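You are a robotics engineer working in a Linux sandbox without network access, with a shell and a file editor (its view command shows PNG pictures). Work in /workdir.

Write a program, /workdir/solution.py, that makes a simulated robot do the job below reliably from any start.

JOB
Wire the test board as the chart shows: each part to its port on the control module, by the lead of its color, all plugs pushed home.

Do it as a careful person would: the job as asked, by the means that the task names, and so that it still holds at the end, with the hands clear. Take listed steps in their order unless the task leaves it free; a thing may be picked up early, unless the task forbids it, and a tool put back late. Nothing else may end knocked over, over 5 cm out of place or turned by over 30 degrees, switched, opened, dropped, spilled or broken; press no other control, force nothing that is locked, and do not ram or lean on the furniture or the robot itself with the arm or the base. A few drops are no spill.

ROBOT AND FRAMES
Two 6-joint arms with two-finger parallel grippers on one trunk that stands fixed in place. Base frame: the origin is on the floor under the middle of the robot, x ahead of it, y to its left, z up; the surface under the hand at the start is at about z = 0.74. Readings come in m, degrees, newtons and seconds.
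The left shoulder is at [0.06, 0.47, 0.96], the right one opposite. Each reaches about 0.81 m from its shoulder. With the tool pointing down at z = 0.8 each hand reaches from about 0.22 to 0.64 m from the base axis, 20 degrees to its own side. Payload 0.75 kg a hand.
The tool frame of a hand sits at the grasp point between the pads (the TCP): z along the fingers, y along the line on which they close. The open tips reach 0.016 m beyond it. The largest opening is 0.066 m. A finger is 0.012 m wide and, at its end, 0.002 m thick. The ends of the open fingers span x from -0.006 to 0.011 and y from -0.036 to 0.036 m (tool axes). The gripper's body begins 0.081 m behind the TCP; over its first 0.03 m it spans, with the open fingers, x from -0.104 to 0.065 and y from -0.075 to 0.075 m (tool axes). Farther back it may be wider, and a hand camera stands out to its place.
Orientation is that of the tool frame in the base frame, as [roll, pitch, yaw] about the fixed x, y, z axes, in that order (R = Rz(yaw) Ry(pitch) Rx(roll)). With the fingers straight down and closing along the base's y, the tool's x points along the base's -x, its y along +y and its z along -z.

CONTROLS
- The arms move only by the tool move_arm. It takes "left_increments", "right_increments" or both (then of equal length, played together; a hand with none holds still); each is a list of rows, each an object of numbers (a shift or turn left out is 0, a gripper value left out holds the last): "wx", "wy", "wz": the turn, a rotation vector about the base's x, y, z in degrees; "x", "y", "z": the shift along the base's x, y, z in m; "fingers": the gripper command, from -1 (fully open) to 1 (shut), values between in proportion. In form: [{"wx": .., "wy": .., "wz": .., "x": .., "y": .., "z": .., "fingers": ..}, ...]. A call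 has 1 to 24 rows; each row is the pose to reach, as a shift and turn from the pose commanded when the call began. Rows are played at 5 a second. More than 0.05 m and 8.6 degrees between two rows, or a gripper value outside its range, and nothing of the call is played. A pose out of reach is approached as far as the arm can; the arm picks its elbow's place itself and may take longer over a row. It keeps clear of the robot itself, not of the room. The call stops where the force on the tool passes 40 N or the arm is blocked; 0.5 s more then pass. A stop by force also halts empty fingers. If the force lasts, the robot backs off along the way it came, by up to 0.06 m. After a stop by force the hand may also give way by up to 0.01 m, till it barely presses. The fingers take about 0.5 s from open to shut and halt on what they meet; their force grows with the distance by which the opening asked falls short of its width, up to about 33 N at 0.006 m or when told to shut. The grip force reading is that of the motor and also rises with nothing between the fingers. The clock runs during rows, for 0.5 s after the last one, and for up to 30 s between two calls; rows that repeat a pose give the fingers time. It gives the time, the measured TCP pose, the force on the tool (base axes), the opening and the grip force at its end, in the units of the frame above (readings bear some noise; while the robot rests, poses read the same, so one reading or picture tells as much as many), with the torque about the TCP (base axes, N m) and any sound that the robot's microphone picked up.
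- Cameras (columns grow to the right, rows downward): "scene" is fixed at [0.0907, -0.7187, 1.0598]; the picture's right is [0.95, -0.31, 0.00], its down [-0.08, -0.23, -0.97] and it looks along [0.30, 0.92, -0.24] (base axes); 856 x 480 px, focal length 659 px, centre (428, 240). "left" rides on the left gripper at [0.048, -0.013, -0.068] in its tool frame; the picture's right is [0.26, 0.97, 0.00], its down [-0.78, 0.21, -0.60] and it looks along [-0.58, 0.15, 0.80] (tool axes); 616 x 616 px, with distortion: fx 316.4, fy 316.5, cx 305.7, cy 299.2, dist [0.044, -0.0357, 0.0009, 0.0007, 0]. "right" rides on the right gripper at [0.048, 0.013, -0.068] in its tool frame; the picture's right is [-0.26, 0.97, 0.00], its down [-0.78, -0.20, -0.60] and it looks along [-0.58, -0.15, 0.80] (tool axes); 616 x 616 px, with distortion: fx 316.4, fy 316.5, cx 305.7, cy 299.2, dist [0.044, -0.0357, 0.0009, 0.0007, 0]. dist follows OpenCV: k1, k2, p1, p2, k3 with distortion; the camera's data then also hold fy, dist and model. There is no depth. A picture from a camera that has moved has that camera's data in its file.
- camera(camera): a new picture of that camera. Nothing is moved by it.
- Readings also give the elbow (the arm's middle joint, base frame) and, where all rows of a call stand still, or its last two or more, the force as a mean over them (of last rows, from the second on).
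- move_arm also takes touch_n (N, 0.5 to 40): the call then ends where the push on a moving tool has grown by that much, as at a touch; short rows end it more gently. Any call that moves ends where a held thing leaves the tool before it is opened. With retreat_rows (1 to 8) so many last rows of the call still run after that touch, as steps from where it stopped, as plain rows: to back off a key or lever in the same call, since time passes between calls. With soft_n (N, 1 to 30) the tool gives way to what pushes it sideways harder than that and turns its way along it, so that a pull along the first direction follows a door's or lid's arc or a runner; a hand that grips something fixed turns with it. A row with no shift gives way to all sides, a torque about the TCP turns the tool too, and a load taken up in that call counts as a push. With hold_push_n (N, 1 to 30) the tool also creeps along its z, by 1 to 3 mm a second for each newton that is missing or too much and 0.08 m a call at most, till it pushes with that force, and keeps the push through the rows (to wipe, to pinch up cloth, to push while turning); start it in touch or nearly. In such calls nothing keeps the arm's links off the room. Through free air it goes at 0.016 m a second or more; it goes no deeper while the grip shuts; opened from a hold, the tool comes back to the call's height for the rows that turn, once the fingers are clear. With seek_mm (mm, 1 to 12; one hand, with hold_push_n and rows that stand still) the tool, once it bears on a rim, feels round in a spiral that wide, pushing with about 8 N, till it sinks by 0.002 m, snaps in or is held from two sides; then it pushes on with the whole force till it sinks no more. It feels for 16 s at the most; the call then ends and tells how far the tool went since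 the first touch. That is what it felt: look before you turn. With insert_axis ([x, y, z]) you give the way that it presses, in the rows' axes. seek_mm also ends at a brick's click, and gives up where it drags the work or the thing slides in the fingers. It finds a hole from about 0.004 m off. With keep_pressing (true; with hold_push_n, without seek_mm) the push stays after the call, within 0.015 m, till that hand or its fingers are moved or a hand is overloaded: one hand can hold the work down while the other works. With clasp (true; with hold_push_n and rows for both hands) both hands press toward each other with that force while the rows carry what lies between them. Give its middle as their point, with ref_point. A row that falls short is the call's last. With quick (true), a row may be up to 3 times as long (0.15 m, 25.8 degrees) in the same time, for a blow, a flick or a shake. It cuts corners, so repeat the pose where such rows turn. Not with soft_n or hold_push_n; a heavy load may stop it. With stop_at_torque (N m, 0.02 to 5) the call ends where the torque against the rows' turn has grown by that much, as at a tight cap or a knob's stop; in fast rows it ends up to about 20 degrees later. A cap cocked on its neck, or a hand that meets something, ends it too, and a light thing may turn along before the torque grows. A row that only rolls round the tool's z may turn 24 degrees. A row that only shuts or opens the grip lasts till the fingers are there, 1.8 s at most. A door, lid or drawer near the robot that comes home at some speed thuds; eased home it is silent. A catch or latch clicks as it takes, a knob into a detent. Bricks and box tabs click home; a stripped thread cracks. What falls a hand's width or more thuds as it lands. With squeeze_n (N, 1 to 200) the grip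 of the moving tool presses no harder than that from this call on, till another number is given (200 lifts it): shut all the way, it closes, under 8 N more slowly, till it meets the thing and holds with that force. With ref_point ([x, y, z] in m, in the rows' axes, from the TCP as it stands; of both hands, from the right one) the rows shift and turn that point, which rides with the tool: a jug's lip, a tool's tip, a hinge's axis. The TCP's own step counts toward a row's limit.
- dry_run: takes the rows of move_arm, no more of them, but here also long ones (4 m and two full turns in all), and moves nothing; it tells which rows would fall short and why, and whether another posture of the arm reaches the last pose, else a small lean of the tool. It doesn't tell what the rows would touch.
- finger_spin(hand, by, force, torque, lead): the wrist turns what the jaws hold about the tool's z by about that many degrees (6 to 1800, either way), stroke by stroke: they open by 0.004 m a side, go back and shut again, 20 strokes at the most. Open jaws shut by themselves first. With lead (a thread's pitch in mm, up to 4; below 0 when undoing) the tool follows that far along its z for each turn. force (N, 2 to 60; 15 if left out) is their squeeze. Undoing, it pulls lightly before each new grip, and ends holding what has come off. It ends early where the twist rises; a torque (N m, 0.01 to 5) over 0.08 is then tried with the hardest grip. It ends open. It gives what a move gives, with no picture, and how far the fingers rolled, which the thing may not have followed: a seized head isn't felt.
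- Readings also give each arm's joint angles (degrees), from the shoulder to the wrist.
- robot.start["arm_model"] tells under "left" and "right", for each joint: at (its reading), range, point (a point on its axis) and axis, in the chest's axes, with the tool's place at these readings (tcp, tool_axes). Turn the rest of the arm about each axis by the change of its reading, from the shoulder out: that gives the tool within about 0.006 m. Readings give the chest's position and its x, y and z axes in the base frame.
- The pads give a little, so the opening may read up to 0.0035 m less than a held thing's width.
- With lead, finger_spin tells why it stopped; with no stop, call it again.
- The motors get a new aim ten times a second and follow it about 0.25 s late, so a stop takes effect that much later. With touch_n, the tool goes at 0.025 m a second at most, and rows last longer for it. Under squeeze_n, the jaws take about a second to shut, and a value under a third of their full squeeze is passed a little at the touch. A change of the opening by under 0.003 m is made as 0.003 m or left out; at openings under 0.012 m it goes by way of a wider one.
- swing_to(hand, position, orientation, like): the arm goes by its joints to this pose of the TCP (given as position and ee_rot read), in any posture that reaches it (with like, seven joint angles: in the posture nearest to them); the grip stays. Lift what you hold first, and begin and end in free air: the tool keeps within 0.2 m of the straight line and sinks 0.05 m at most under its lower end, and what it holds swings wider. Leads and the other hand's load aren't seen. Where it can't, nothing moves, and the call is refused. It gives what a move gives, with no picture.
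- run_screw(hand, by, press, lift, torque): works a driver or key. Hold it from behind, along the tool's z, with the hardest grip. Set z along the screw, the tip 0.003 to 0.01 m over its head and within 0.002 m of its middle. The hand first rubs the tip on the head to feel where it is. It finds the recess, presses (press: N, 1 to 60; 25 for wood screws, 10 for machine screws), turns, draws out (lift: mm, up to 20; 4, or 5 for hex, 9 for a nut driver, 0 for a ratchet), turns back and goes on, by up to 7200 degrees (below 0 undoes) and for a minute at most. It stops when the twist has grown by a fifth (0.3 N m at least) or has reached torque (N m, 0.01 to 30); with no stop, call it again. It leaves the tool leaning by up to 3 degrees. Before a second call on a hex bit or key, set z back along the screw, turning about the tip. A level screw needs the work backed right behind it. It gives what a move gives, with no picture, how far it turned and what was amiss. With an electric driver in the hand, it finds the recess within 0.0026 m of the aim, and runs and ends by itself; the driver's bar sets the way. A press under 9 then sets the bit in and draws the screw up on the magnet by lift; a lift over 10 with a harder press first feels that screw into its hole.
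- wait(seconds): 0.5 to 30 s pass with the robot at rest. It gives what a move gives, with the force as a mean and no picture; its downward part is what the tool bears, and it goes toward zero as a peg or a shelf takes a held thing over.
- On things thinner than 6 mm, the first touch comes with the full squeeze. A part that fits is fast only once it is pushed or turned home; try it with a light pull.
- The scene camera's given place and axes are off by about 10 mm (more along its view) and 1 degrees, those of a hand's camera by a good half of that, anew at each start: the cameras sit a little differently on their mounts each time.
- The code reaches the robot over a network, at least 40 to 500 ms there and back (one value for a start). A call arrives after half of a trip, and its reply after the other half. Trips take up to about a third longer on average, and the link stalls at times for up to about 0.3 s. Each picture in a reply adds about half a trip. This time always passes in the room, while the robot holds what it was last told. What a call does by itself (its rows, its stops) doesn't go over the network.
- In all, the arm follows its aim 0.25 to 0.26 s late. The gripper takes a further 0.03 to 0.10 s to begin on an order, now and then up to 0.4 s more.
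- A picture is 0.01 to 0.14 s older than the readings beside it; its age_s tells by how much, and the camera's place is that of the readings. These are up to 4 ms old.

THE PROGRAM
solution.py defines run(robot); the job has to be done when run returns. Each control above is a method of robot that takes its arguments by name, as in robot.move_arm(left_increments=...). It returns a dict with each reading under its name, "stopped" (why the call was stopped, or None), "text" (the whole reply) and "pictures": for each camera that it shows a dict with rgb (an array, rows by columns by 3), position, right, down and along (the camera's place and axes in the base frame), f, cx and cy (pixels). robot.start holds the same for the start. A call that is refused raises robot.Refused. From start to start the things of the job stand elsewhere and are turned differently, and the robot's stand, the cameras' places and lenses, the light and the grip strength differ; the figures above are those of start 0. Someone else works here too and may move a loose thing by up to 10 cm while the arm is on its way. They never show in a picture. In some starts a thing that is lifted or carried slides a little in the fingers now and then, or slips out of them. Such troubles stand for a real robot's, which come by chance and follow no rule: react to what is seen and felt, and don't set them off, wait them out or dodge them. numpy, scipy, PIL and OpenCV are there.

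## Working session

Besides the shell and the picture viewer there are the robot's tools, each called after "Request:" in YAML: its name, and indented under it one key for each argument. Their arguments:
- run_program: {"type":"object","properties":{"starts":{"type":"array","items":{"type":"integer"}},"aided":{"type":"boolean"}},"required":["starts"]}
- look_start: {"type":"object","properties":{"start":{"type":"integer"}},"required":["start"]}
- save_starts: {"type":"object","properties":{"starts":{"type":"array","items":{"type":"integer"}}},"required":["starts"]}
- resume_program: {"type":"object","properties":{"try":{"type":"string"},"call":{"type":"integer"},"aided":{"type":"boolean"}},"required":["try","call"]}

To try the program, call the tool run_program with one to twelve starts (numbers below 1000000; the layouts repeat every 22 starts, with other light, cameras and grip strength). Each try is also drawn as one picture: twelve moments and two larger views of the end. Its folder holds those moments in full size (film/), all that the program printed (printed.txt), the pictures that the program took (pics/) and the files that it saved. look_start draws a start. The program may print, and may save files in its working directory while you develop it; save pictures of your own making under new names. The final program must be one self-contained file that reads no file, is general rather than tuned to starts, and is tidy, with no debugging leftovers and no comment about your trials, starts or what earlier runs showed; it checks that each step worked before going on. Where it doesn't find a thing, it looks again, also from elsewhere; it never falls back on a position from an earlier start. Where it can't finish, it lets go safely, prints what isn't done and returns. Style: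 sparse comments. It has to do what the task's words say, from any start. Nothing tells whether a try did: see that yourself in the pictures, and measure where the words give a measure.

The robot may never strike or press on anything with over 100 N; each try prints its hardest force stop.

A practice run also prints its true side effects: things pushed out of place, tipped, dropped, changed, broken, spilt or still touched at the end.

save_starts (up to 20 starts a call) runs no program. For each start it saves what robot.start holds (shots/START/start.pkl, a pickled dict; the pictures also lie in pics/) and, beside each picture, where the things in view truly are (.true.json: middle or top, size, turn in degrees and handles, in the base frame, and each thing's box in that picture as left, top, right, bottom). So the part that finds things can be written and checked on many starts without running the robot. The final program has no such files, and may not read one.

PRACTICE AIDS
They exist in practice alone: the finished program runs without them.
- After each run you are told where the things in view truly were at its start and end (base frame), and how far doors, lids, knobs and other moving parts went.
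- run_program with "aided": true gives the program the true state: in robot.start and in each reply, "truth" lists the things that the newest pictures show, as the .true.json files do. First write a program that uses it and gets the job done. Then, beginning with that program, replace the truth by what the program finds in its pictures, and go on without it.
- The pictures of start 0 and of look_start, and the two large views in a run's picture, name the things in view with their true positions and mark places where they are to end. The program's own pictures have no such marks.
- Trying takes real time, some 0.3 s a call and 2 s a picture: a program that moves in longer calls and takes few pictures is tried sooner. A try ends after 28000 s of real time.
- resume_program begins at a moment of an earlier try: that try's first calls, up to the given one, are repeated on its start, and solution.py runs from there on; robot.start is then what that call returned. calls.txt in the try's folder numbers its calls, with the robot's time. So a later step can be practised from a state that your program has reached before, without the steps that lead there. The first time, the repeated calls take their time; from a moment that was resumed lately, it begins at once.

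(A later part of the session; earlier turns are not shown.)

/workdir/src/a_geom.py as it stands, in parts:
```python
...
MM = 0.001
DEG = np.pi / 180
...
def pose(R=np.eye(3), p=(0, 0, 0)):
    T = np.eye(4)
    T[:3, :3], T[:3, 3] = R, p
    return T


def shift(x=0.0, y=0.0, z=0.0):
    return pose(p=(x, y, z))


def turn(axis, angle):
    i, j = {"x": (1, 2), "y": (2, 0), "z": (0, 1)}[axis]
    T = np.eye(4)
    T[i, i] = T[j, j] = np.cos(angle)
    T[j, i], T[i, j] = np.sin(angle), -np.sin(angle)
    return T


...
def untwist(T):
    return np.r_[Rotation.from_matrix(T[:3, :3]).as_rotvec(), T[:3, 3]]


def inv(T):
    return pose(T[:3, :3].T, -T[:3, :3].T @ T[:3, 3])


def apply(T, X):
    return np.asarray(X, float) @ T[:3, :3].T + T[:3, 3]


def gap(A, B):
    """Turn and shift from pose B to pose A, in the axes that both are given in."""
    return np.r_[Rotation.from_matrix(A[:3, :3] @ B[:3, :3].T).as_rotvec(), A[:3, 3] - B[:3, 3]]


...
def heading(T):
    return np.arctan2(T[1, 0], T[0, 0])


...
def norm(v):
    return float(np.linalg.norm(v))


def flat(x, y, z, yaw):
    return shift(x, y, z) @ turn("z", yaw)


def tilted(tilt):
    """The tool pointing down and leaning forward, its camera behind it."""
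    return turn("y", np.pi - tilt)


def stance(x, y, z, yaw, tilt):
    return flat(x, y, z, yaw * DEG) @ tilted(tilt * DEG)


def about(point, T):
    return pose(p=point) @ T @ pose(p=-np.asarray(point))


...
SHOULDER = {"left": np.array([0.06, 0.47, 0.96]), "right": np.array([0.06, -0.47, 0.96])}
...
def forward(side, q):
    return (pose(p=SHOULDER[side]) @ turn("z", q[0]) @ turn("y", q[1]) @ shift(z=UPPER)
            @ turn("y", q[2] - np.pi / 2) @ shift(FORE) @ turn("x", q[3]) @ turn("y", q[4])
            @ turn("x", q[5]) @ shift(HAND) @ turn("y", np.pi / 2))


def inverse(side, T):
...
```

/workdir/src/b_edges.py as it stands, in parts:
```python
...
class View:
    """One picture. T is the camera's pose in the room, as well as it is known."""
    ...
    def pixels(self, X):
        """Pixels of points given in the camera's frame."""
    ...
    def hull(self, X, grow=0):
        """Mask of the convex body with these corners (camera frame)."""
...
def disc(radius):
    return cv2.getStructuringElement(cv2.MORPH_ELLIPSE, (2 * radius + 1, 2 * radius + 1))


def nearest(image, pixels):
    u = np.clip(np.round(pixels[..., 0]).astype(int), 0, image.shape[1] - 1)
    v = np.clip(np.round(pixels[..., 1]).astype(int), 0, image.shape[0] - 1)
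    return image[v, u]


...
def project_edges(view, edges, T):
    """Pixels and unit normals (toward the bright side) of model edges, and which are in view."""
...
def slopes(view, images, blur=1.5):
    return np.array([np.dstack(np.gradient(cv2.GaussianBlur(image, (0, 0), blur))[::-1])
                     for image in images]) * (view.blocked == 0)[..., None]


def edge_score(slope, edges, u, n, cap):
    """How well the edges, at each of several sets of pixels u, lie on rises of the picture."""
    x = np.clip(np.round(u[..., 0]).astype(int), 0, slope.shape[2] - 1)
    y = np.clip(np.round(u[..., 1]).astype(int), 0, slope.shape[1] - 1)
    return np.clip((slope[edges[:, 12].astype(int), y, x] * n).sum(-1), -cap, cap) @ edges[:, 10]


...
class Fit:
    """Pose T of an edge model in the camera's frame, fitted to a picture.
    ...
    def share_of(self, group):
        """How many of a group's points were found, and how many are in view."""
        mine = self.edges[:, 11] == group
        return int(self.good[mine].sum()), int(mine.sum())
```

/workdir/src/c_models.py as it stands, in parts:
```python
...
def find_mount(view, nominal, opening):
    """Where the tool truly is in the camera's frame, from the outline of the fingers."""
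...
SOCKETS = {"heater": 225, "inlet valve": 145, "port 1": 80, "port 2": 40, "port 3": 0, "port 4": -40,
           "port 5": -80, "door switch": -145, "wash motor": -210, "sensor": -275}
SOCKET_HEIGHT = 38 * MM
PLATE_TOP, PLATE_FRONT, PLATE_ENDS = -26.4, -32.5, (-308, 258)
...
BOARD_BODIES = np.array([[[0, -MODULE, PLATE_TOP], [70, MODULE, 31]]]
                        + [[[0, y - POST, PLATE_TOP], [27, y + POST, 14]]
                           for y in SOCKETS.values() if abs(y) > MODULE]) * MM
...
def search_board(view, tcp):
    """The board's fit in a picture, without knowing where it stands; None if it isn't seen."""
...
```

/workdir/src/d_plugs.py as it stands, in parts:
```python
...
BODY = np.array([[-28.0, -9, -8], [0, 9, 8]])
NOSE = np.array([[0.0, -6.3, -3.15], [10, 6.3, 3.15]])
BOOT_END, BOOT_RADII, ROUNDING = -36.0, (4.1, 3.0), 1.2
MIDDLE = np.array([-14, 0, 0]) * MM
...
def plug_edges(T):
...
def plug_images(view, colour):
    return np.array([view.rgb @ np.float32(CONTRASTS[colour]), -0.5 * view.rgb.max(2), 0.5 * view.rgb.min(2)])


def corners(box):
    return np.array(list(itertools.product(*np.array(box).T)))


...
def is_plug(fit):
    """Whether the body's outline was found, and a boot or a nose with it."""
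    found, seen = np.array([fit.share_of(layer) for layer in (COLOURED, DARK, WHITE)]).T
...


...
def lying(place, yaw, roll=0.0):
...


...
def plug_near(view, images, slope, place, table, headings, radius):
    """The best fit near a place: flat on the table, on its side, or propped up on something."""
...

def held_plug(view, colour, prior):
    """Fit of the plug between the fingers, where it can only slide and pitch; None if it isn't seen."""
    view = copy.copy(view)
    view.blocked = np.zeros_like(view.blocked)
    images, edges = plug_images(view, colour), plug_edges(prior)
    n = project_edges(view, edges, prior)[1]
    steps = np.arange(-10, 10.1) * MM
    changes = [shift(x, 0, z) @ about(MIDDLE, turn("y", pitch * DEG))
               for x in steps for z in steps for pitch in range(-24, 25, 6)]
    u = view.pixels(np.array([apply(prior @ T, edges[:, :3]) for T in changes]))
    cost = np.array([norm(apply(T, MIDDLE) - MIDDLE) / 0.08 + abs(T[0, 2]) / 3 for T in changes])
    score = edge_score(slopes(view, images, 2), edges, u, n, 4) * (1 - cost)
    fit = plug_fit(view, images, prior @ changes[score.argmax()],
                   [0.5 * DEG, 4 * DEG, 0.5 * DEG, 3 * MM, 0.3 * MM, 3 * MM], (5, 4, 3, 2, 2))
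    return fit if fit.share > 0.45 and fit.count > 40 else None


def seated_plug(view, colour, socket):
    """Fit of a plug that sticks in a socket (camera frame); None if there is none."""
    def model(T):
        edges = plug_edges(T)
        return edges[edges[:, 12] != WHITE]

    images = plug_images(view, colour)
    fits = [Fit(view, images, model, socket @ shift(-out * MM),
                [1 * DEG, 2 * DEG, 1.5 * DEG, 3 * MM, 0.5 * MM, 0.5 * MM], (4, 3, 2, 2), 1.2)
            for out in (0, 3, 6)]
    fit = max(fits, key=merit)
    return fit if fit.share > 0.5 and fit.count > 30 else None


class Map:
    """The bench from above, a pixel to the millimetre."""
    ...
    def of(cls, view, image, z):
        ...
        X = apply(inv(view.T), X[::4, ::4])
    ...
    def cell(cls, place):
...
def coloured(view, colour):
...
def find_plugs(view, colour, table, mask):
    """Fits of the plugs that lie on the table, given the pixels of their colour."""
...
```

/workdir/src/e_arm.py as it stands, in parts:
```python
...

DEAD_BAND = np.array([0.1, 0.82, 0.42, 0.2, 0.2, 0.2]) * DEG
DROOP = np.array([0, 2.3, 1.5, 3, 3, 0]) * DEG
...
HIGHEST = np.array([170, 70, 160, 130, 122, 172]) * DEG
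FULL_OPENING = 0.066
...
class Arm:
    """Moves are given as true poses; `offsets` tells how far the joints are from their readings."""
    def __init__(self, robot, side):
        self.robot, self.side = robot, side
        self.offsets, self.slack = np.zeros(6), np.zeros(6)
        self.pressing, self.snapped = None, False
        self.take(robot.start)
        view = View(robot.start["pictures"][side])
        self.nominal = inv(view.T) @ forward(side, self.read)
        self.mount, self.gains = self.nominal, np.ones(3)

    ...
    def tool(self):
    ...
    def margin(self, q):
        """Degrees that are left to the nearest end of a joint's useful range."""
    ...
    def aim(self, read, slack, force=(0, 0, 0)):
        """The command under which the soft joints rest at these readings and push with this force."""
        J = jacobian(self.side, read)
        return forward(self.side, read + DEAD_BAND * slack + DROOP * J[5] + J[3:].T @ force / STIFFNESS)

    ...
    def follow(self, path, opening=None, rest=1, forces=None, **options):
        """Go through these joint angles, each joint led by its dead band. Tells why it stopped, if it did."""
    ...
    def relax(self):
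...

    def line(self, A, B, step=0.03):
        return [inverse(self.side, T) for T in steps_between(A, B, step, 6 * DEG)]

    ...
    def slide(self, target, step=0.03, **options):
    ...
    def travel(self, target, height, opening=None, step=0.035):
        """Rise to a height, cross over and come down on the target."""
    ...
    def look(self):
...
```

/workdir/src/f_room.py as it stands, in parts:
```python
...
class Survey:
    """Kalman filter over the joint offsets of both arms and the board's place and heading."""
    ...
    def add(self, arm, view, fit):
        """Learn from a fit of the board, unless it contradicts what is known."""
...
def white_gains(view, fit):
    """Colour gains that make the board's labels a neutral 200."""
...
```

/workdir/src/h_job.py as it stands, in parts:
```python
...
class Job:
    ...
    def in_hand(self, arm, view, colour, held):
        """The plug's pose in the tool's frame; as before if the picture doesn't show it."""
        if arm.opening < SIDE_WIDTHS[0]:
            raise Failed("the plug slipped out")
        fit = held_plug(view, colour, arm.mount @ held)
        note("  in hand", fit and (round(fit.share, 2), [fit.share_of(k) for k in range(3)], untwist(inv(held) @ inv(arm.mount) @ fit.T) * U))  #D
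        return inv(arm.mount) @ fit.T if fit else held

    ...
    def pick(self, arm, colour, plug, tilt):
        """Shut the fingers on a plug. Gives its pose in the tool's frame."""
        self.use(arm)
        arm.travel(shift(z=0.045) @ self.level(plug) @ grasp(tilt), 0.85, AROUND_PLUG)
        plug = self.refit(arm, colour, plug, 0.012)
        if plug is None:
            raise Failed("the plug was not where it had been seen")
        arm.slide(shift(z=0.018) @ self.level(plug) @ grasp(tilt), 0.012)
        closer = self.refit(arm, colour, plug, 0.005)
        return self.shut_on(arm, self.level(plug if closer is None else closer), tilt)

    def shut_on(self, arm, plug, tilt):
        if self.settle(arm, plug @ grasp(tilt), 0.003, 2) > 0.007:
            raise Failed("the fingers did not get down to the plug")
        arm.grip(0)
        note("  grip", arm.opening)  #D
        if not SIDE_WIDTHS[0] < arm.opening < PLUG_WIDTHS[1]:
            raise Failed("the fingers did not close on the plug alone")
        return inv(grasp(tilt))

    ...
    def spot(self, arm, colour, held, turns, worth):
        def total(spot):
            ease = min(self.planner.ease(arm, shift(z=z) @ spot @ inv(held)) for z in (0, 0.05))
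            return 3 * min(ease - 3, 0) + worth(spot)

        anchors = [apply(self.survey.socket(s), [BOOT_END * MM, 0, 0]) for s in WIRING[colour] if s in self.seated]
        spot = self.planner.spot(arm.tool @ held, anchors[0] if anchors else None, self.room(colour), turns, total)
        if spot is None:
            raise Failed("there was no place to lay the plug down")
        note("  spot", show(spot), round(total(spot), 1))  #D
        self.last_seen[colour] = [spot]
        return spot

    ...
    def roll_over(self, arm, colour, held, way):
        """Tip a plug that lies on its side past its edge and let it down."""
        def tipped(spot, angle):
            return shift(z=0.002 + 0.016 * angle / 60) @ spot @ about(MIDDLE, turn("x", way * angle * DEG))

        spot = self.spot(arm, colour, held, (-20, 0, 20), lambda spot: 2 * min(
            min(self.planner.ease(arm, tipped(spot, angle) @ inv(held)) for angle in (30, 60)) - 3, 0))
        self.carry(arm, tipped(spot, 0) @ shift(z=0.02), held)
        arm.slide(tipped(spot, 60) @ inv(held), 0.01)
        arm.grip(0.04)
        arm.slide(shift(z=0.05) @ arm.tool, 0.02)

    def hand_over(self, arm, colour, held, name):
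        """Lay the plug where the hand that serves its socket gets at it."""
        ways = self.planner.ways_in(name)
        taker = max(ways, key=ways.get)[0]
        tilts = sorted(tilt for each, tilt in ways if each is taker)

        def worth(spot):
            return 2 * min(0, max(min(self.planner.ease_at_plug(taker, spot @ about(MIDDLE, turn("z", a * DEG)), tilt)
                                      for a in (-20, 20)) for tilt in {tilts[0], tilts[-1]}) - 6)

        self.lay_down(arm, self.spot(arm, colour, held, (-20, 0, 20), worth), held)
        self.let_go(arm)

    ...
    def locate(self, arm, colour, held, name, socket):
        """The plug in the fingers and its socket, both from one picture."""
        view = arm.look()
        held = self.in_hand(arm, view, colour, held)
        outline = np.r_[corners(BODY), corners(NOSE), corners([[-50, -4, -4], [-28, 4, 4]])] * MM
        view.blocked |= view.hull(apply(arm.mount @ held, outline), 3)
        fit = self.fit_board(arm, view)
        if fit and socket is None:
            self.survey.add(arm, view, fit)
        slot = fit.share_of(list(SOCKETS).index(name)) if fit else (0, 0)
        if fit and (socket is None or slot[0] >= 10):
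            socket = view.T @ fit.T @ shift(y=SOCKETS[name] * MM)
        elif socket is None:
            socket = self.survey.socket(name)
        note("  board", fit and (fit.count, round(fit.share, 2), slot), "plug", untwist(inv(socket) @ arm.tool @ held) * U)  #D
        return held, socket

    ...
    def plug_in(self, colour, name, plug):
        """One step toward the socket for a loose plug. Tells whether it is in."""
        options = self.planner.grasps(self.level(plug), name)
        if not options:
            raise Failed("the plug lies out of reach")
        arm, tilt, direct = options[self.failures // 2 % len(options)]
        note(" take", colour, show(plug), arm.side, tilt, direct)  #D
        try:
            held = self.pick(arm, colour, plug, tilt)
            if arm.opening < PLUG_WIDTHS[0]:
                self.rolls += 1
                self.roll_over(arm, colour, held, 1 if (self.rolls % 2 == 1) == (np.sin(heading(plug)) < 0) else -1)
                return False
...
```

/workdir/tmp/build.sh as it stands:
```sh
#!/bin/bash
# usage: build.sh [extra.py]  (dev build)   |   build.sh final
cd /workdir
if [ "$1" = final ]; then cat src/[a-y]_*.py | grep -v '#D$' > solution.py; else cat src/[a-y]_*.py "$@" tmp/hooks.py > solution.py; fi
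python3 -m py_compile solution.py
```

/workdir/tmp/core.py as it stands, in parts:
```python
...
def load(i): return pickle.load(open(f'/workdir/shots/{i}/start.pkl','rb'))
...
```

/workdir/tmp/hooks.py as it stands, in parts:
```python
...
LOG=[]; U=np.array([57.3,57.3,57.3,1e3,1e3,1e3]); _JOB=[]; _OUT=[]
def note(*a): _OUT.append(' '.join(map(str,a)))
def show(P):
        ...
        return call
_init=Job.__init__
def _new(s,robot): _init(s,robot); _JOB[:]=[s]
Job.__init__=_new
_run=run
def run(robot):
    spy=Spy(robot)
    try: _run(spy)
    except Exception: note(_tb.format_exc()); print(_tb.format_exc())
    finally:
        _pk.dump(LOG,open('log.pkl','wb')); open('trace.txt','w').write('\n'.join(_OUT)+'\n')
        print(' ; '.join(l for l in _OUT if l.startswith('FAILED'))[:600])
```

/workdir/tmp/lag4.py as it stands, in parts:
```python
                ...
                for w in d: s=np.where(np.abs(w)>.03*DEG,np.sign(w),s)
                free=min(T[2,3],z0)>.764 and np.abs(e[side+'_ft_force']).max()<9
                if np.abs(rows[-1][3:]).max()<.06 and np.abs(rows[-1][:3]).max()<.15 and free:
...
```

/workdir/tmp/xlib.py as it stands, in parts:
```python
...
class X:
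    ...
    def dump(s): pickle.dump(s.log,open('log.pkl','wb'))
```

View /workdir/tmp/v.png

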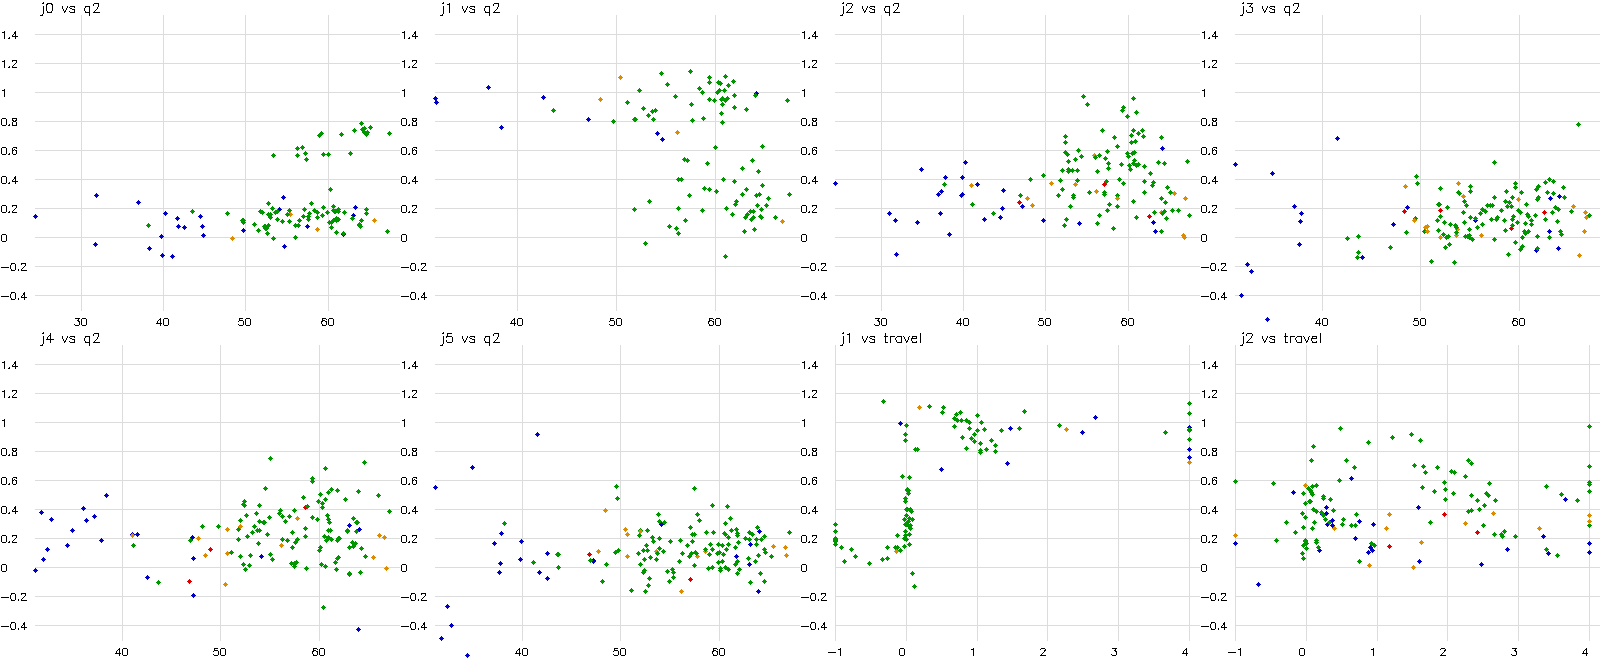

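```bash
cd /workdir; mkdir -p old && cp -r src old/src_010; python3 - <<'E'
s=open('src/e_arm.py').read()
s=s.replace("DEAD_BAND = np.array([0.1, 0.82, 0.42, 0.2, 0.2, 0.2]) * DEG","DEAD_BAND = np.array([0.1, 0.85, 0.35, 0.15, 0.2, 0.15]) * DEG")
s=s.replace("self.offsets, self.slack = np.zeros(6), np.zeros(6)\n","self.offsets, self.slack, self.dead_band = np.zeros(6), np.zeros(6), DEAD_BAND\n")
s=s.replace("read + DEAD_BAND * slack","read + self.dead_band * slack")
s=s.replace('''    def line(self''','''    def feel_dead_band(self):
        short = []
        for way in (1, -1) * 4:
            q = self.joints + way * np.array([1, -1, 1.5, 1.5, -1.5, 1.5]) * DEG
            self.follow([q])
            short.append(self.slack * (q - self.joints))
        self.dead_band = np.clip(self.dead_band + np.median(short[1:], 0) / 2, 0.4 * DEAD_BAND, 1.5 * DEAD_BAND)
        note("dead band", self.side, (self.dead_band / DEG).round(2).tolist(), (np.array(short[1:]) / DEG / 2).std(0).round(2).tolist())  #D

    def line(self''')
open('src/e_arm.py','w').write(s)

s=open('src/d_plugs.py').read()
a=s.index('def held_plug'); b=s.index('def seated_plug')
s=s[:a]+'''def held_plug(view, colour, prior, pad):
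    """Fit of the plug between the fingers, where it can slide and pitch about the pads; None if it isn't seen."""
    view = copy.copy(view)
    view.blocked = np.zeros_like(view.blocked)
    images = plug_images(view, colour)
    slope, fits = slopes(view, images, 2), []
    for pitches, reach in (((-12, -6, 0, 6, 12), 8), ((-48, -36, -24, -16, 16, 24, 36, 48), 16)):
        steps = np.linspace(-reach, reach, 17) * MM
        slips = np.array([[x, 0, z] for x in steps for z in steps])
        best = []
        for pitch in pitches:
            T = prior @ about(pad, turn("y", pitch * DEG))
            edges = plug_edges(T)
            u = view.pixels(apply(T, edges[:, :3] + slips[:, None]))
            score = edge_score(slope, edges, u, project_edges(view, edges, T)[1], 4)
            score *= 1 - np.linalg.norm(slips, axis=1) / 0.06 - abs(pitch) / 200
            best.append((score.max(), T @ pose(p=slips[score.argmax()])))
        fits.append(Fit(view, images, plug_edges, max(best, key=lambda b: b[0])[1],
                        [0.5 * DEG, 5 * DEG, 0.5 * DEG, 2 * MM, 0.3 * MM, 1.5 * MM], (5, 4, 3, 2, 2), 1.2, None, pad))
        if fits[-1].share > 0.6:
            break
    fit = max(fits, key=merit)
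    return fit if fit.share > 0.45 and fit.count > 40 else None


'''+s[b:]
open('src/d_plugs.py','w').write(s)
E
cat > src/g_plan.py <<'E'

# ---------------------------------------------------------------- which hand can do what

PAD = np.array([3.7, 0, 11.5]) * MM
HAND_POINTS = np.array([[x, s * y, z] for s in (1, -1) for x, y, z in (
    (-8, 28, -8), (14, 28, -8), (-22, 45, -46), (22, 45, -46), (-28, 75, -81), (28, 75, -81),
    (-104, 30, -81), (66, 34, -57))]) * MM
WRIST_POINTS = np.array([[x, s * y, z] for s in (1, -1) for x, y, z in (
    (-20, 102, -175), (20, 102, -175), (84, 0, -100), (0, 52, 0))]) * MM
TRUNK_FRONT = 0.155
OBSTACLES = np.r_[BOARD_BODIES, np.array([[[27, PLATE_ENDS[0], -38], [120, PLATE_ENDS[1], 30]],
                                          [[125, -500, -38], [400, 500, 300]],
                                          [[-35, 430, -38], [120, 700, 95]]]) * MM]
SOCKET_TILTS = range(10, 41, 5)
TABLE_TILTS = range(-20, 41, 5)
ROLLS = (0, 14, -14, 21, -21, 30, -30)


def grasp(tilt, roll=0, back=None, lift=0):
    """The tool in a plug's frame. A strongly tilted hand is for far sockets and grips farther back."""
    back = np.interp(tilt, (25, 40), (15.5, 18.5)) if back is None else back
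    height = 0.5 + lift + max(0, 15 * np.sin(abs(roll) * DEG) - 1.5)
    return shift(-back * MM, 0, height * MM) @ turn("x", roll * DEG) @ tilted(tilt * DEG) @ pose(p=-PAD)


def finger_sweep(opening):
    """Points (tool frame) of the space that the finger ends need, open and closing on a plug."""
    return np.array([[x, s * y, 16 - up] for up in (0, 2, 4, 7, 10, 14) for s in (1, -1)
                     for x in np.linspace(-1.3 - 0.35 * up, 10.5 + 0.2 * up, 6)
                     for y in np.linspace(10.5, opening / MM / 2 + 3.3 + 0.41 * up, 8)]) * MM


class Planner:
    def __init__(self, survey):
        self.survey = survey

    def clearance(self, T):
        """Millimetres between the hand at this pose and what stands on the bench."""
        X = apply(inv(self.survey.board) @ T, HAND_POINTS)
        outside = np.maximum(OBSTACLES[:, :1] - X, X - OBSTACLES[:, 1:]).max(2)
        return float(min(outside.min(), X[:, 2].min() + SOCKET_HEIGHT) / MM)

    def ease(self, arm, T):
        """How comfortably the arm takes this pose; below 0 it doesn't."""
        q = inverse(arm.side, T)
        from_shoulder = norm((T[:3, 3] - SHOULDER[arm.side])[:2]) - 0.2
        from_trunk = apply(forward(arm.side, q - arm.offsets), WRIST_POINTS)[:, 0].min() - TRUNK_FRONT
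        return min(arm.margin(q), self.clearance(T), from_shoulder / MM, from_trunk / MM, 8.0)

    def ease_above(self, arm, T):
        return min(self.ease(arm, shift(z=z) @ T) for z in (0, 0.05))

    def ways_in(self, name):
        """The arms and tilts that serve a socket, with how well they do."""
        socket = self.survey.socket(name)
        ways = {(arm, tilt): min(self.ease(arm, socket @ shift(x, 0, z) @ grasp(tilt))
                                 for x, z in ((0, 0), (-0.035, 0.035)))
                for arm in self.survey.arms for tilt in SOCKET_TILTS}
        enough = min(4.0, max(ways.values()) - 0.8)
        return {way: ease - 0.05 * abs(way[1] - 22) for way, ease in ways.items() if ease >= enough}

    def skew(self, arm, socket, held):
        """The slight turn of the plug that keeps the shoulder short of its stop at a far socket."""
        for angle in np.arange(0, 3.6, 0.5) * DEG * (-1 if arm.side == "left" else 1):
            q = inverse(arm.side, socket @ shift(-3 * MM) @ turn("z", angle) @ inv(held))
            if q[1] - arm.offsets[1] < HIGHEST[1] - 1 * DEG:
                break
        return turn("z", angle)

    def grasps(self, plug, name):
        """The arms, tilts and rolls with which a plug can be taken up, and what each is worth."""
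        ways = self.ways_in(name)
        inserting = {arm for arm, _ in ways}
        options = {}
        for arm, tilt in itertools.product(self.survey.arms, TABLE_TILTS):
            for roll in ROLLS:
                ease = self.ease_above(arm, plug @ grasp(tilt, roll))
                if ease > 1:
                    worth = 30 + ways[arm, tilt] if (arm, tilt) in ways else 18 * (arm in inserting) - 0.1 * abs(tilt - 15)
                    options[arm, tilt, roll] = worth + min(ease, 5) - 2.5 * abs(roll)
                    break
        return options

    def spot(self, plug, anchor, room, turns, worth):
        """A free place on the table near a plug, within its lead's reach of the anchor, by `worth`."""
        middle, board = apply(plug, MIDDLE), self.survey.board
        farthest = 1.0 if anchor is None else max(0.3, norm((middle - anchor)[:2]) - 0.01)
        spots = []
        for x, y, change in itertools.product(np.arange(-0.26, -0.079, 0.015), np.arange(-0.29, 0.33, 0.015), turns):
            place = apply(board, [x, y, 0.008 - SOCKET_HEIGHT])
            way = norm((place - middle)[:2])
            if place[0] < 0.275 or way > 0.3 or (anchor is not None and norm((place - anchor)[:2]) > farthest):
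                continue
            spot = lying(place, heading(plug) + change * DEG)
            free = room[tuple(Map.cell(apply(spot, [[0.005, 0, 0], [-0.014, 0, 0], [-0.035, 0, 0]])).T)].min()
            spots.append((0.5 * min(free, 28) + min(free, 14) - 40 * way - 0.03 * abs(change), spot))
        best, best_worth = None, -np.inf
        for value, spot in sorted(spots, key=lambda s: -s[0]):
            if value < best_worth:
                break
            value += worth(spot)
            if value > best_worth:
                best, best_worth = spot, value
        return best
E
cat > src/h_bench.py <<'E'

# ---------------------------------------------------------------- looking over the bench

WIRING = {"red": ("heater", "port 3"), "blue": ("inlet valve", "port 1"), "yellow": ("door switch", "port 5"),
          "green": ("wash motor", "port 2"), "white": ("sensor", "port 4")}
PARKED = {"left": stance(0.33, 0.45, 1.0, 0, 0), "right": stance(0.33, -0.42, 1.0, 0, 0)}
BOARD_VIEWS = {"left": [(0.42, 0.14, 0.90, 0, 45), (0.40, 0.05, 0.87, 45, 10), (0.38, 0.28, 0.88, -40, 20),
                        (0.38, 0.22, 0.92, 0, 35), (0.44, 0.10, 0.93, 0, 30)],
               "right": [(0.42, -0.02, 0.90, 0, 45), (0.38, -0.10, 0.87, -40, 15), (0.36, -0.05, 0.87, 60, 30),
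                         (0.38, -0.10, 0.92, 0, 35), (0.44, -0.06, 0.93, 0, 30)]}
LOOKOUTS = [("left", 0.30, 0.30), ("left", 0.43, 0.30), ("left", 0.36, 0.12), ("right", 0.30, -0.10),
            ("right", 0.42, -0.14), ("right", 0.34, -0.02), ("right", 0.36, -0.27), ("right", 0.23, -0.15),
            ("left", 0.23, 0.15), ("left", 0.23, 0.35), ("left", 0.36, 0.44), ("left", 0.47, 0.20)]
HIGH = 0.87


class Failed(Exception):
    """A step did not work."""


class Bench:
    def __init__(self, robot):
        self.arms = {side: Arm(robot, side) for side in ("left", "right")}
        self.survey = Survey(list(self.arms.values()))
        self.planner = Planner(self.survey)
        self.start_views = {side: View(robot.start["pictures"][side]) for side in self.arms}
        self.parked, self.seated = set(), {}
        self.last_seen = {colour: [] for colour in WIRING}
        self.clutter = {colour: np.zeros(Map.SIZE, bool) for colour in WIRING}

    def park(self, arm):
        for _ in range(3):
            if arm.side not in self.parked and not arm.travel(PARKED[arm.side], HIGH, FULL_OPENING):
                self.parked.add(arm.side)

    def use(self, arm):
        for other in self.arms.values():
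            if other is not arm:
                self.park(other)
        self.parked.discard(arm.side)

    def calibrate(self):
        for side, arm in self.arms.items():
            view = self.start_views[side]
            for place in BOARD_VIEWS[side]:
                fit = find_mount(view, arm.nominal, arm.opening)
                note("mount", side, round(fit.share, 2), untwist(inv(arm.nominal) @ fit.T) * U)  #D
                if fit.share > 0.7:
                    arm.mount = fit.T
                    break
                self.use(arm)
                arm.travel(stance(*place), HIGH, FULL_OPENING)
                view = arm.look()
                view.blocked[:] = 0
            self.use(arm)
            good = 0
            for place in BOARD_VIEWS[side] * 2:
                arm.travel(stance(*place), HIGH, FULL_OPENING)
                view = arm.look()
                fit = self.survey.fit_board(arm, view, radius=24) if good else search_board(view, arm.mount[:3, 3])
                if fit and self.survey.add(arm, view, fit):
                    gains = None if good else white_gains(view, fit)
                    arm.gains = arm.gains if gains is None else gains
                    good += 1
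                if good == 3:
                    break
            if not good:
                raise Failed("the board was not found")
            arm.travel(stance(0.44, 0.15 if side == "left" else -0.15, 0.86, 0, 15), HIGH)
            arm.feel_dead_band()
        note("board", self.survey.state[12:] * [1e3, 1e3, 1e3, 57.3], self.survey.state[:12] / DEG)  #D

    def fit_board(self, arm, view):
        """The board's fit, with the leads in front of it left out."""
        view = copy.copy(view)
        leads = np.any([coloured(view, colour) for colour in ("red", "green", "blue")], 0)
        view.blocked = view.blocked | cv2.dilate(leads.astype(np.uint8), disc(3))
        return self.survey.fit_board(arm, view, self.seated)

    def see(self, arm):
        """A picture, and the board's pose in its camera's frame."""
        view = arm.look()
        fit = self.fit_board(arm, view)
        return view, fit.T if fit and self.survey.add(arm, view, fit) else inv(view.T) @ self.survey.board

    def leads_in(self, view, board):
        """Masks of the leads in a picture, by colour, without the board and the plugs that stick in it."""
        fixed = [np.array([[-2, -450, -38], [450, 450, 40]]) * MM]
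        fixed += [(BODY + [[-2, SOCKETS[s] - 2, -2], [2, SOCKETS[s] + 2, 2]]) * MM for s in self.seated]
        free = ~np.any([view.hull(apply(board, corners(box))) for box in fixed], 0)
        labels = view.hull(apply(board, corners([[PLATE_FRONT, PLATE_ENDS[0], -27], [0, PLATE_ENDS[1], -26]]) * MM), 2)
        return {colour: coloured(view, colour) & free & ~((labels > 0) & (colour == "white")) for colour in WIRING}

    def look_out(self, lookout, colours):
        """Loose plugs of these colours as seen from above, by colour."""
        side, x, y = lookout
        arm = self.arms[side]
        self.use(arm)
        arm.travel(stance(x + 0.035, y, 0.975, 0, -10), HIGH, FULL_OPENING)
        view, board = self.see(arm)
        table, found = self.survey.table, {}
        visible = Map.of(view, (view.blocked == 0).astype(np.uint8), table) > 0
        for colour, mask in self.leads_in(view, board).items():
            self.clutter[colour][visible] = Map.of(view, mask.astype(np.uint8), table + 0.005)[visible] > 0
            if colour in colours:
                plugs = [view.T @ fit.T for fit in find_plugs(view, colour, table, mask)]
                found[colour] = [P for P in plugs if norm((P[:3, 3] - view.T[:3, 3])[:2]) < 0.3]
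        note(" look", lookout, {c: [show(P) for P in p] for c, p in found.items() if p})  #D
        return found

    def scan(self, wanted, hint=None):
        """Look from one place after another until so many loose plugs of each colour are found."""
        def distance(lookout):
            return np.hypot(2 * (lookout[1] - 0.03 - hint[0]), lookout[2] - hint[1])

        found = {colour: [] for colour in wanted}
        for lookout in LOOKOUTS if hint is None else sorted(LOOKOUTS, key=distance):
            missing = [colour for colour in wanted if len(found[colour]) < wanted[colour]]
            if not missing:
                break
            for colour, plugs in self.look_out(lookout, missing).items():
                for P in plugs:
                    if all(norm(apply(P, MIDDLE) - apply(Q, MIDDLE)) > 0.025 for Q in found[colour]):
                        found[colour].append(P)
        return found

    def room(self, colour):
        """Distance to the nearest other lead, in mm, over the map."""
        others = np.any([mask for other, mask in self.clutter.items() if other != colour], 0)
        return cv2.distanceTransform((~others).astype(np.uint8), cv2.DIST_L2, 3)

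    def heights_near(self, view, plug, colour):
        """A function that tells how high other things stand at points (plug's frame) beside a lying plug."""
        T = inv(view.T) @ plug
        masks = self.leads_in(view, inv(view.T) @ self.survey.board)
        itself = view.hull(apply(T, np.r_[corners(BODY), corners(NOSE), corners([[-40, -5, -5], [-28, 5, 5]])] * MM), 4)
        beside = (np.any(list(masks.values()), 0) & (itself == 0)).astype(np.uint8)
        thick = cv2.morphologyEx(beside, cv2.MORPH_OPEN, disc(int(4.5 * MM * view.focal[0] / T[2, 3])))
        others = np.any([mask for other, mask in masks.items() if other not in (colour, "white")], 0)
        to_board = inv(self.survey.board) @ plug

        def at(image, X, z):
            return nearest(image, view.pixels(apply(T, X * [1, 1, 0] + [0, 0, z * MM]))) > 0

        def heights(X):
            x, y, _ = apply(to_board, X).T / MM
            on_plate = (x > PLATE_FRONT) & (PLATE_ENDS[0] < y) & (y < PLATE_ENDS[1])
            across = at(others, X * [1, 0, 0], 10) & (X[:, 0] > BODY[0, 0] * MM)
            return np.max([6.5 * at(beside, X, -5), 12 * on_plate, 17 * at(thick, X, 6), 20 * across], 0) * MM
        return heights

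    def stands_out(self, view, board, name):
        """How far the plug stands out of this socket, in mm; None if it isn't seen there."""
        socket = board @ shift(y=SOCKETS[name] * MM)
        plug = seated_plug(view, self.seated[name], socket)
        note("  check", name, plug and (round(plug.share, 2), plug.count, untwist(inv(socket) @ plug.T) * U))  #D
        return -(inv(socket) @ plug.T)[0, 3] / MM if plug else None
E
git rm -q src/h_job.py 2>/dev/null; rm -f src/h_job.py
cat > src/i_errand.py <<'E'

# ---------------------------------------------------------------- one plug on its way to its socket

PLUG_WIDTHS, SIDE_WIDTHS = (0.0158, 0.0185), (0.0135, 0.0158)
AROUND_PLUG, CLOSE_AROUND = 0.030, 0.0245
FINGER_PLACES = {(back, opening, lift): 0.6 * (back is not None) + 0.7 * (opening < AROUND_PLUG) + lift ** 2 / 20
                 for back in (None, 10.5, 21.5) for opening in (AROUND_PLUG, CLOSE_AROUND) for lift in (0, 4.5, 9)}
NOSE_TIP = np.array([NOSE[1, 0] * MM, 0, 0])
DOWN = np.array([0, 0, -1.0])


class Errand:
    """`held` is the plug's pose in the tool's frame, while it is in the fingers."""

    def __init__(self, bench, colour, name):
        self.bench, self.survey, self.planner = bench, bench.survey, bench.planner
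        self.colour, self.name = colour, name
        self.arm = self.held = None
        self.failed_grasps, self.failed_places, self.rolls = [], [], 0

    @property
    def plug(self):
        return self.arm.tool @ self.held

    @property
    def pad(self):
        return apply(inv(self.held), PAD)

    # ------------------------------------------------------------ taking up

    def level(self, plug):
        """A lying plug's pose without its roll."""
        middle = apply(plug, MIDDLE)
        middle[2] = max(middle[2], self.survey.table + 0.004)
        pitch = np.clip(-np.arcsin(plug[2, 0]), -15 * DEG, 15 * DEG)
        return flat(*middle, heading(plug)) @ turn("y", pitch * (abs(pitch) > 5 * DEG)) @ pose(p=-MIDDLE)

    def refit(self, view, plug, radius):
        images = plug_images(view, self.colour)
        fit = plug_near(view, images, slopes(view, images), apply(plug, MIDDLE), self.survey.table,
                        heading(plug) + np.arange(-18, 19, 6) * DEG, radius)
        note("  refit", round(fit.share, 2), is_plug(fit), show(view.T @ fit.T), gap(view.T @ fit.T, plug)[3:] / MM)  #D
        return view.T @ fit.T if is_plug(fit) else None

    def finger_place(self, view, plug, tilt, roll):
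        """Where along the plug, how wide open and how high the fingers meet nothing else."""
        heights = self.bench.heights_near(view, plug, self.colour)

        def cost(place):
            back, opening, lift = place
            X = apply(grasp(tilt, roll, back, lift), finger_sweep(opening))
            crowded = 0.12 * np.sum(heights(X) > X[:, 2] + 0.008)
            return (FINGER_PLACES[place] + crowded + 2.5 * self.failed_places.count(place)
                    + 99 * (roll != 0 and opening < AROUND_PLUG))
        note("  place", [(p, round(cost(p), 1)) for p in [(None, AROUND_PLUG, 0), min(FINGER_PLACES, key=cost)]])  #D
        return min(FINGER_PLACES, key=cost)

    def take_up(self, plug, tilt, roll):
        arm = self.arm
        self.bench.use(arm)
        arm.travel(shift(z=0.045) @ self.level(plug) @ grasp(tilt, roll), 0.85, AROUND_PLUG + 0.0002 * abs(roll))
        view = arm.look()
        plug = self.refit(view, plug, 0.012)
        if plug is None:
            raise Failed("the plug was not where it had been seen")
        back, opening, lift = place = self.finger_place(view, self.level(plug), tilt, roll)
        grip = grasp(tilt, roll, back, lift)
        arm.slide(shift(z=0.018) @ self.level(plug) @ grip, 0.012, opening=opening if opening < AROUND_PLUG else None)
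        closer = self.refit(arm.look(), plug, 0.005)
        self.failed_places.append(place)
        self.shut_at(self.level(plug if closer is None else closer) @ grip)
        self.failed_places.pop()
        self.held = inv(grasp(tilt, 0, back, lift))

    def shut_at(self, target):
        for _ in range(2):
            self.arm.slide(target, 0.008)
            miss = gap(self.arm.tool, target)[3:]
            note("   miss", miss / MM, self.arm.reply[self.arm.side + "_ft_force"])  #D
            if miss[2] > 0.007:
                raise Failed("the fingers did not get down to the plug")
            if norm(miss) < 0.003:
                break
        self.arm.grip(0)
        note("  grip", self.arm.opening)  #D
        if not SIDE_WIDTHS[0] < self.arm.opening < PLUG_WIDTHS[1]:
            raise Failed("the fingers did not close on the plug alone")

    def check_grip(self):
        if self.arm.opening < SIDE_WIDTHS[0]:
            self.held = None
            raise Failed("the plug slipped out")

    def look_at_held(self):
        view = self.arm.look()
        fit = held_plug(view, self.colour, self.arm.mount @ self.held, self.pad)
        note("  in hand", fit and (round(fit.share, 2), [fit.share_of(k) for k in range(3)], untwist(inv(self.held) @ inv(self.arm.mount) @ fit.T) * U))  #D
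        if fit is None:
            raise Failed("the plug was not made out in the fingers")
        self.held = inv(self.arm.mount) @ fit.T
        return view

    def lift(self):
        self.arm.slide(shift(z=0.04) @ self.arm.tool, 0.015)
        self.check_grip()
        self.look_at_held()

    # ------------------------------------------------------------ laying down

    def carry(self, plug):
        self.arm.travel(plug @ inv(self.held), self.survey.table + 0.085, step=0.022)
        self.check_grip()

    def spot(self, turns, worth=lambda spot: 0):
        def total(spot):
            return 3 * min(self.planner.ease_above(self.arm, spot @ inv(self.held)) - 3, 0) + worth(spot)

        anchors = [apply(self.survey.socket(s), [BOOT_END * MM, 0, 0]) for s in WIRING[self.colour] if s in self.bench.seated]
        spot = self.planner.spot(self.plug, anchors[0] if anchors else None, self.bench.room(self.colour), turns, total)
        if spot is None:
            raise Failed("there was no place to lay the plug down")
        note("  spot", show(spot), round(total(spot), 1))  #D
        return spot

    def let_go(self, opening=0.027):
        self.arm.relax()
        self.arm.grip(max(opening, self.arm.opening))
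        self.arm.slide(shift(z=0.05) @ self.arm.tool, 0.02)
        self.held = None

    def lay_down(self, spot):
        self.carry(shift(z=0.012) @ spot)
        self.arm.slide(spot @ inv(self.held), 0.008)
        self.let_go()

    def roll_over(self):
        """Tip a plug that lies on its side past its edge and let it down."""
        way = (-1) ** self.rolls * (1 if np.sin(heading(self.plug)) < 0 else -1)
        self.rolls += 1

        def tipped(spot, angle):
            return shift(z=0.002 + 0.016 * angle / 60) @ spot @ about(MIDDLE, turn("x", way * angle * DEG))

        spot = self.spot((-20, 0, 20), lambda spot: 2 * min(
            min(self.planner.ease(self.arm, tipped(spot, angle) @ inv(self.held)) for angle in (30, 60)) - 3, 0))
        self.carry(shift(z=0.02) @ tipped(spot, 0))
        self.arm.slide(tipped(spot, 60) @ inv(self.held), 0.01)
        self.let_go(0.04)

    def hand_over(self):
        """Lay the plug where the hand that serves its socket gets at it."""
        ways = self.planner.ways_in(self.name)
        taker = max(ways, key=ways.get)[0]
        tilts = sorted(tilt for each, tilt in ways if each is taker)

        def ease(spot, tilt):
            return min(0, min(self.planner.ease_above(taker, spot @ about(MIDDLE, turn("z", a * DEG)) @ grasp(tilt))
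                              for a in (-25, 25)) - 6)

        def worth(spot):
            return 2 * max(ease(spot, 0), ease(spot, 20)) + max(-5, ease(spot, tilts[0]))

        self.lay_down(self.spot((-20, 0, 20), worth))

    def retilt(self):
        """Press the plug on the table and swing the hand about its pads to the tilt that the socket needs."""
        ways = self.planner.ways_in(self.name)
        wanted = max((way for way in ways if way[0] is self.arm), key=ways.get)[1]
        now = np.arctan2(self.held[2, 0], self.held[2, 2] * -1) / DEG
        change = wanted - now + 3 * np.sign(wanted - now)
        grips = [about(self.pad, turn("y", -a * DEG)) @ inv(self.held)
                 for a in np.linspace(0, change, int(abs(change) / 3) + 2)]
        spot = self.spot(-heading(self.plug) / DEG * np.array([0, 0.25, 0.5, 0.75, 1]),
                         lambda spot: 3 * min(self.planner.ease_above(self.arm, spot @ grips[-1]) - 3, 0))
        note("  retilt", round(now), wanted)  #D
        self.carry(shift(z=0.012) @ spot)
        poses = [shift(z=z * MM) @ spot @ grips[0] for z in (6, 1, -1)] + [shift(z=-MM) @ spot @ grip for grip in grips]
        self.arm.press(poses, np.outer([0, 0, 4] + [9] * len(grips), DOWN))
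        note("   pressed", gap(self.arm.tool, poses[-1]) * U, self.arm.reply[self.arm.side + "_ft_force"])  #D
        self.arm.relax()
        self.held = inv(grips[-1])
        self.lift()

    # ------------------------------------------------------------ plugging in

    def well_held(self):
        x, _, z = self.pad / MM
        note("  pad", self.pad / MM)  #D
        return -24.5 < x < -8.5 and -5 < z < 6

    def well_tilted(self):
        ease = self.planner.ease(self.arm, self.survey.socket(self.name) @ inv(self.held))
        note("  ease", round(ease, 1))  #D
        return ease > min(1.0, max(self.planner.ways_in(self.name).values()) - 1)

    def at_socket(self, socket, depth, y=0.0, z=0.0):
        """The plug with its nose so many millimetres into the socket and off its middle."""
        skew = self.planner.skew(self.arm, socket, self.held)
        return socket @ shift(depth * MM, y * MM, z * MM) @ skew @ pose(p=-NOSE_TIP)

    def locate(self, socket):
        """The plug in the fingers and its socket, both from one picture."""
        view = self.look_at_held()
        outline = np.r_[corners(BODY), corners(NOSE), corners([[-50, -4, -4], [-28, 4, 4]])] * MM
        view.blocked |= view.hull(apply(self.arm.mount @ self.held, outline), 3)
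        fit = self.bench.fit_board(self.arm, view)
        if fit and socket is None:
            self.survey.add(self.arm, view, fit)
        if fit and (socket is None or fit.count > 100 or fit.share_of(list(SOCKETS).index(self.name))[0] >= 10):
            socket = view.T @ fit.T @ shift(y=SOCKETS[self.name] * MM)
        elif socket is None:
            socket = self.survey.socket(self.name)
        note("  board", fit and (fit.count, round(fit.share, 2), fit.share_of(list(SOCKETS).index(self.name))), "plug", untwist(inv(socket) @ self.plug) * U)  #D
        return socket

    def depth(self, socket):
        return apply(inv(socket) @ self.plug, NOSE_TIP)[0] / MM

    def press(self, socket, places, forces):
        stopped = self.arm.press([self.at_socket(socket, *place) @ inv(self.held) for place in places],
                                 np.outer(np.broadcast_to(forces, len(places)), socket[:3, 0]))
        note("   press", np.max(forces), apply(inv(socket) @ self.plug, NOSE_TIP) / MM, untwist(inv(socket) @ self.plug)[:3] / DEG, self.arm.reply[self.arm.side + "_ft_force"], round(self.arm.read[1] / DEG, 1))  #D
        return stopped

    def stir(self, socket, depth, radius, force, steps=12):
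        """Push along the socket while the nose goes round a small circle."""
        angles = np.linspace(0, 2 * np.pi, steps + 1)
        places = [(depth, radius * np.cos(a), radius * np.sin(a)) for a in angles] + [(depth,)]
        return self.press(socket, places, np.minimum(force, 6 + 4 * np.arange(len(places))))

    def enter(self, socket):
        """Feel the nose into the slot."""
        self.press(socket, [(-2,), (-1,), (0,), (1,), (2,), (2,), (2,)], [0, 0, 0, 0, 1, 3, 5])
        for radius in (1.3, 2.4, 3.4):
            if self.depth(socket) < 4:
                self.stir(socket, 2.5, radius, 6)
            if self.depth(socket) > 1.8:
                self.stir(socket, self.depth(socket) + 2.5, 0.8, 11, 6)
            if self.arm.snapped or self.depth(socket) > 4.8:
                return True
        return False

    def push_home(self, socket):
        for force in (16, 22, 28, 28):
            if self.arm.snapped:
                break
            self.stir(socket, min(10.5, self.depth(socket) + 3), 0.6, force, 6)
        return self.arm.snapped

    def insert(self):
        """Tells whether the held plug snapped home."""
        self.carry(self.at_socket(self.survey.socket(self.name), -26))
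        socket = None
        for depth in (-17, -10, -4):
            socket = self.locate(socket)
            if depth == -17 and not (self.well_held() and self.well_tilted()):
                return False
            self.arm.slide(self.at_socket(socket, depth) @ inv(self.held), 0.004)
        self.arm.snapped = False
        if self.enter(socket) and self.push_home(socket):
            return True
        self.arm.relax()
        self.arm.slide(pose(p=-(self.depth(socket) + 18) * MM * socket[:3, 0]) @ self.arm.tool, 0.005)
        self.check_grip()
        self.look_at_held()
        return False

    # ------------------------------------------------------------ the steps in their order

    def choose(self, plug):
        """The best arm, tilt and roll for a plug, unlike those that have failed."""
        options = self.planner.grasps(self.level(plug), self.name)
        if not options:
            raise Failed("the plug lies out of reach")
        return max(options, key=lambda option: options[option] - sum(
            12 * np.exp(-abs(tilt - option[1]) / 15) for arm, tilt in self.failed_grasps if arm is option[0]))

    def bring(self):
        """Take the held plug into its socket, or to where it can be taken up better. Tells whether it is home."""
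        if self.arm.opening < PLUG_WIDTHS[0]:
            self.roll_over()
            return False
        self.lift()
        if any(arm is self.arm for arm, _ in self.planner.ways_in(self.name)):
            for _ in range(4):
                if self.well_held() and not self.well_tilted():
                    self.retilt()
                if not self.well_held():
                    break
                if self.well_tilted() and self.insert():
                    self.let_go()
                    return True
        self.hand_over()
        return False

    def step(self, plug):
        """One go at a loose plug. Tells whether it is home."""
        self.arm, tilt, roll = self.choose(plug)
        note(" take", self.colour, show(plug), self.arm.side, tilt, roll, "for", self.name)  #D
        try:
            self.take_up(plug, tilt, roll)
            return self.bring()
        except Failed:
            self.failed_grasps.append((self.arm, tilt))
            try:
                if self.held is not None:
                    self.lay_down(shift(z=0.006) @ self.spot((0,)))
                else:
                    self.let_go()
            except Failed:
                self.let_go()
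            raise
E
cat > src/j_job.py <<'E'

# ---------------------------------------------------------------- the job

def find_end(bench, colour, name, hint):
    """The loose plug of a lead for this socket: of two, the one on the socket's side."""
    plugs = bench.scan({colour: 1}, hint)[colour]
    if any(end in bench.seated for end in WIRING[colour]) or not plugs:
        return plugs[0] if plugs else None
    side = np.sign(SOCKETS[name] - SOCKETS[WIRING[colour][1]])
    if len(plugs) == 1 and side * np.sin(heading(plugs[0])) < 0:
        plugs = bench.scan({colour: 2}, hint)[colour] or plugs
    return max(plugs, key=lambda P: side * P[1, 3])


def wire(bench, colour):
    """Plug in a lead, at its part first, so that it is pulled and not pushed over the table."""
    for name in WIRING[colour]:
        errand = Errand(bench, colour, name)
        side = np.sign(2 * SOCKETS[name] - sum(map(SOCKETS.get, WIRING[colour])))
        hint = max((P[:2, 3] for P in bench.last_seen[colour]), key=lambda place: side * place[1], default=None)
        for _ in range(9):
            if name in bench.seated:
                break
            checkpoint(bench)  #D
            plug = find_end(bench, colour, name, hint)
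            if plug is None:
                return
            try:
                if errand.step(plug):
                    bench.seated[name] = colour
                    note("SEATED", colour, name, round(errand.arm.reply["t"]))  #D
                    bench.stands_out(*bench.see(errand.arm), name)  #D
            except Failed as why:
                note("FAILED", colour, name, why)  #D
            hint = plug[:2, 3] if errand.arm is None else errand.arm.tool[:2, 3]


def work(bench):
    order = sorted(WIRING, key=lambda colour: -np.mean([P[0, 3] for P in bench.last_seen[colour]] or [0]))
    for colour in order * 2:
        wire(bench, colour)


def run(robot):
    bench = Bench(robot)
    try:
        bench.calibrate()
        bench.last_seen = bench.scan({colour: 2 for colour in WIRING})
        work(bench)
    except (Failed, robot.Refused) as why:
        print("Stopped:", why)
    for arm in bench.arms.values():
        bench.park(arm)
    missing = [f"{colour} to {name}" for colour, names in WIRING.items() for name in names if name not in bench.seated]
    print("Not done: " + ", ".join(missing) if missing else "All ten plugs are home.")
E
python3 - <<'E'
s=open('/workdir/tmp/hooks.py').read()
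s=s.replace("_init=Job.__init__","_init=Bench.__init__").replace("Job.__init__=_new","Bench.__init__=_new")
s=s.replace("_run=run\n","""STATES={}
def checkpoint(b):
    import zlib
    STATES[len(LOG)]=zlib.compress(_pk.dumps(dict(state=b.survey.state.tolist(),cov=b.survey.cov.tolist(),seated=dict(b.seated),parked=set(b.parked),last_seen={c:[P.tolist() for P in v] for c,v in b.last_seen.items()},clutter={c:np.packbits(m).tobytes() for c,m in b.clutter.items()},arms={s:{k:np.array(getattr(a,k)).tolist() for k in ('mount','gains','nominal','slack','dead_band')} for s,a in b.arms.items()})))
    note('  checkpoint',len(LOG))
_run=run
""").replace("_pk.dump(LOG,open('log.pkl','wb'));","_pk.dump(LOG,open('log.pkl','wb')); _pk.dump(STATES,open('states.pkl','wb'));")
open('/workdir/tmp/hooks.py','w').write(s)
E
cat > tmp/mkstate.py <<'E'
# mkstate.py RUN CALL -> tmp/state.py with restore(robot) from the last checkpoint up to that call
import sys,pickle,base64
S=pickle.load(open(f'/workdir/runs/{sys.argv[1]}/states.pkl','rb')); k=max(c for c in S if c<=int(sys.argv[2])); print('checkpoint',k)
open('/workdir/tmp/state.py','w').write('_S=%r\n'%base64.b64encode(S[k])+'''
def restore(robot):
    import zlib,base64
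    S=_pk.loads(zlib.decompress(base64.b64decode(_S)))
    robot.start=dict(robot.start,pictures={s:dict(rgb=np.zeros((4,4,3)),f=1,cx=0,cy=0,right=[1,0,0],down=[0,1,0],along=[0,0,1],position=[0,0,0]) for s in ('left','right')})
    b=Bench(robot); b.survey.state=np.array(S['state']); b.survey.cov=np.array(S['cov']); b.seated=S['seated']; b.parked=S['parked']
    b.last_seen={c:[np.array(P) for P in v] for c,v in S['last_seen'].items()}
    b.clutter={c:np.unpackbits(np.frombuffer(m,np.uint8)).reshape(Map.SIZE)>0 for c,m in S['clutter'].items()}
    for i,(s,a) in enumerate(b.arms.items()):
        for k,v in S['arms'][s].items(): setattr(a,k,np.array(v))
        a.offsets=b.survey.state[6*i:6*i+6]
    return b
def run(robot):
    bench=restore(robot); work(bench)
    for arm in bench.arms.values(): bench.park(arm)
    print(bench.seated)
''')
E
tmp/build.sh && cat > tmp/t_held.py <<'E'
exec(open('/workdir/tmp/core.py').read())
for t in (-10,20,40):
    h=inv(grasp(t)); print(np.arctan2(h[2,0],-h[2,2])/DEG, np.abs(about(apply(inv(h),PAD),turn('y',-10*DEG))@inv(h)-grasp(t+10,0,np.interp(t,(25,40),(15.5,18.5)))).max())
E
python3 tmp/t_held.py
```

```text
-9.99999999999998 1.9231813880010376e-16
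20.000000000000007 2.220446049250313e-16
40.000000000000014 2.220446049250313e-16
```

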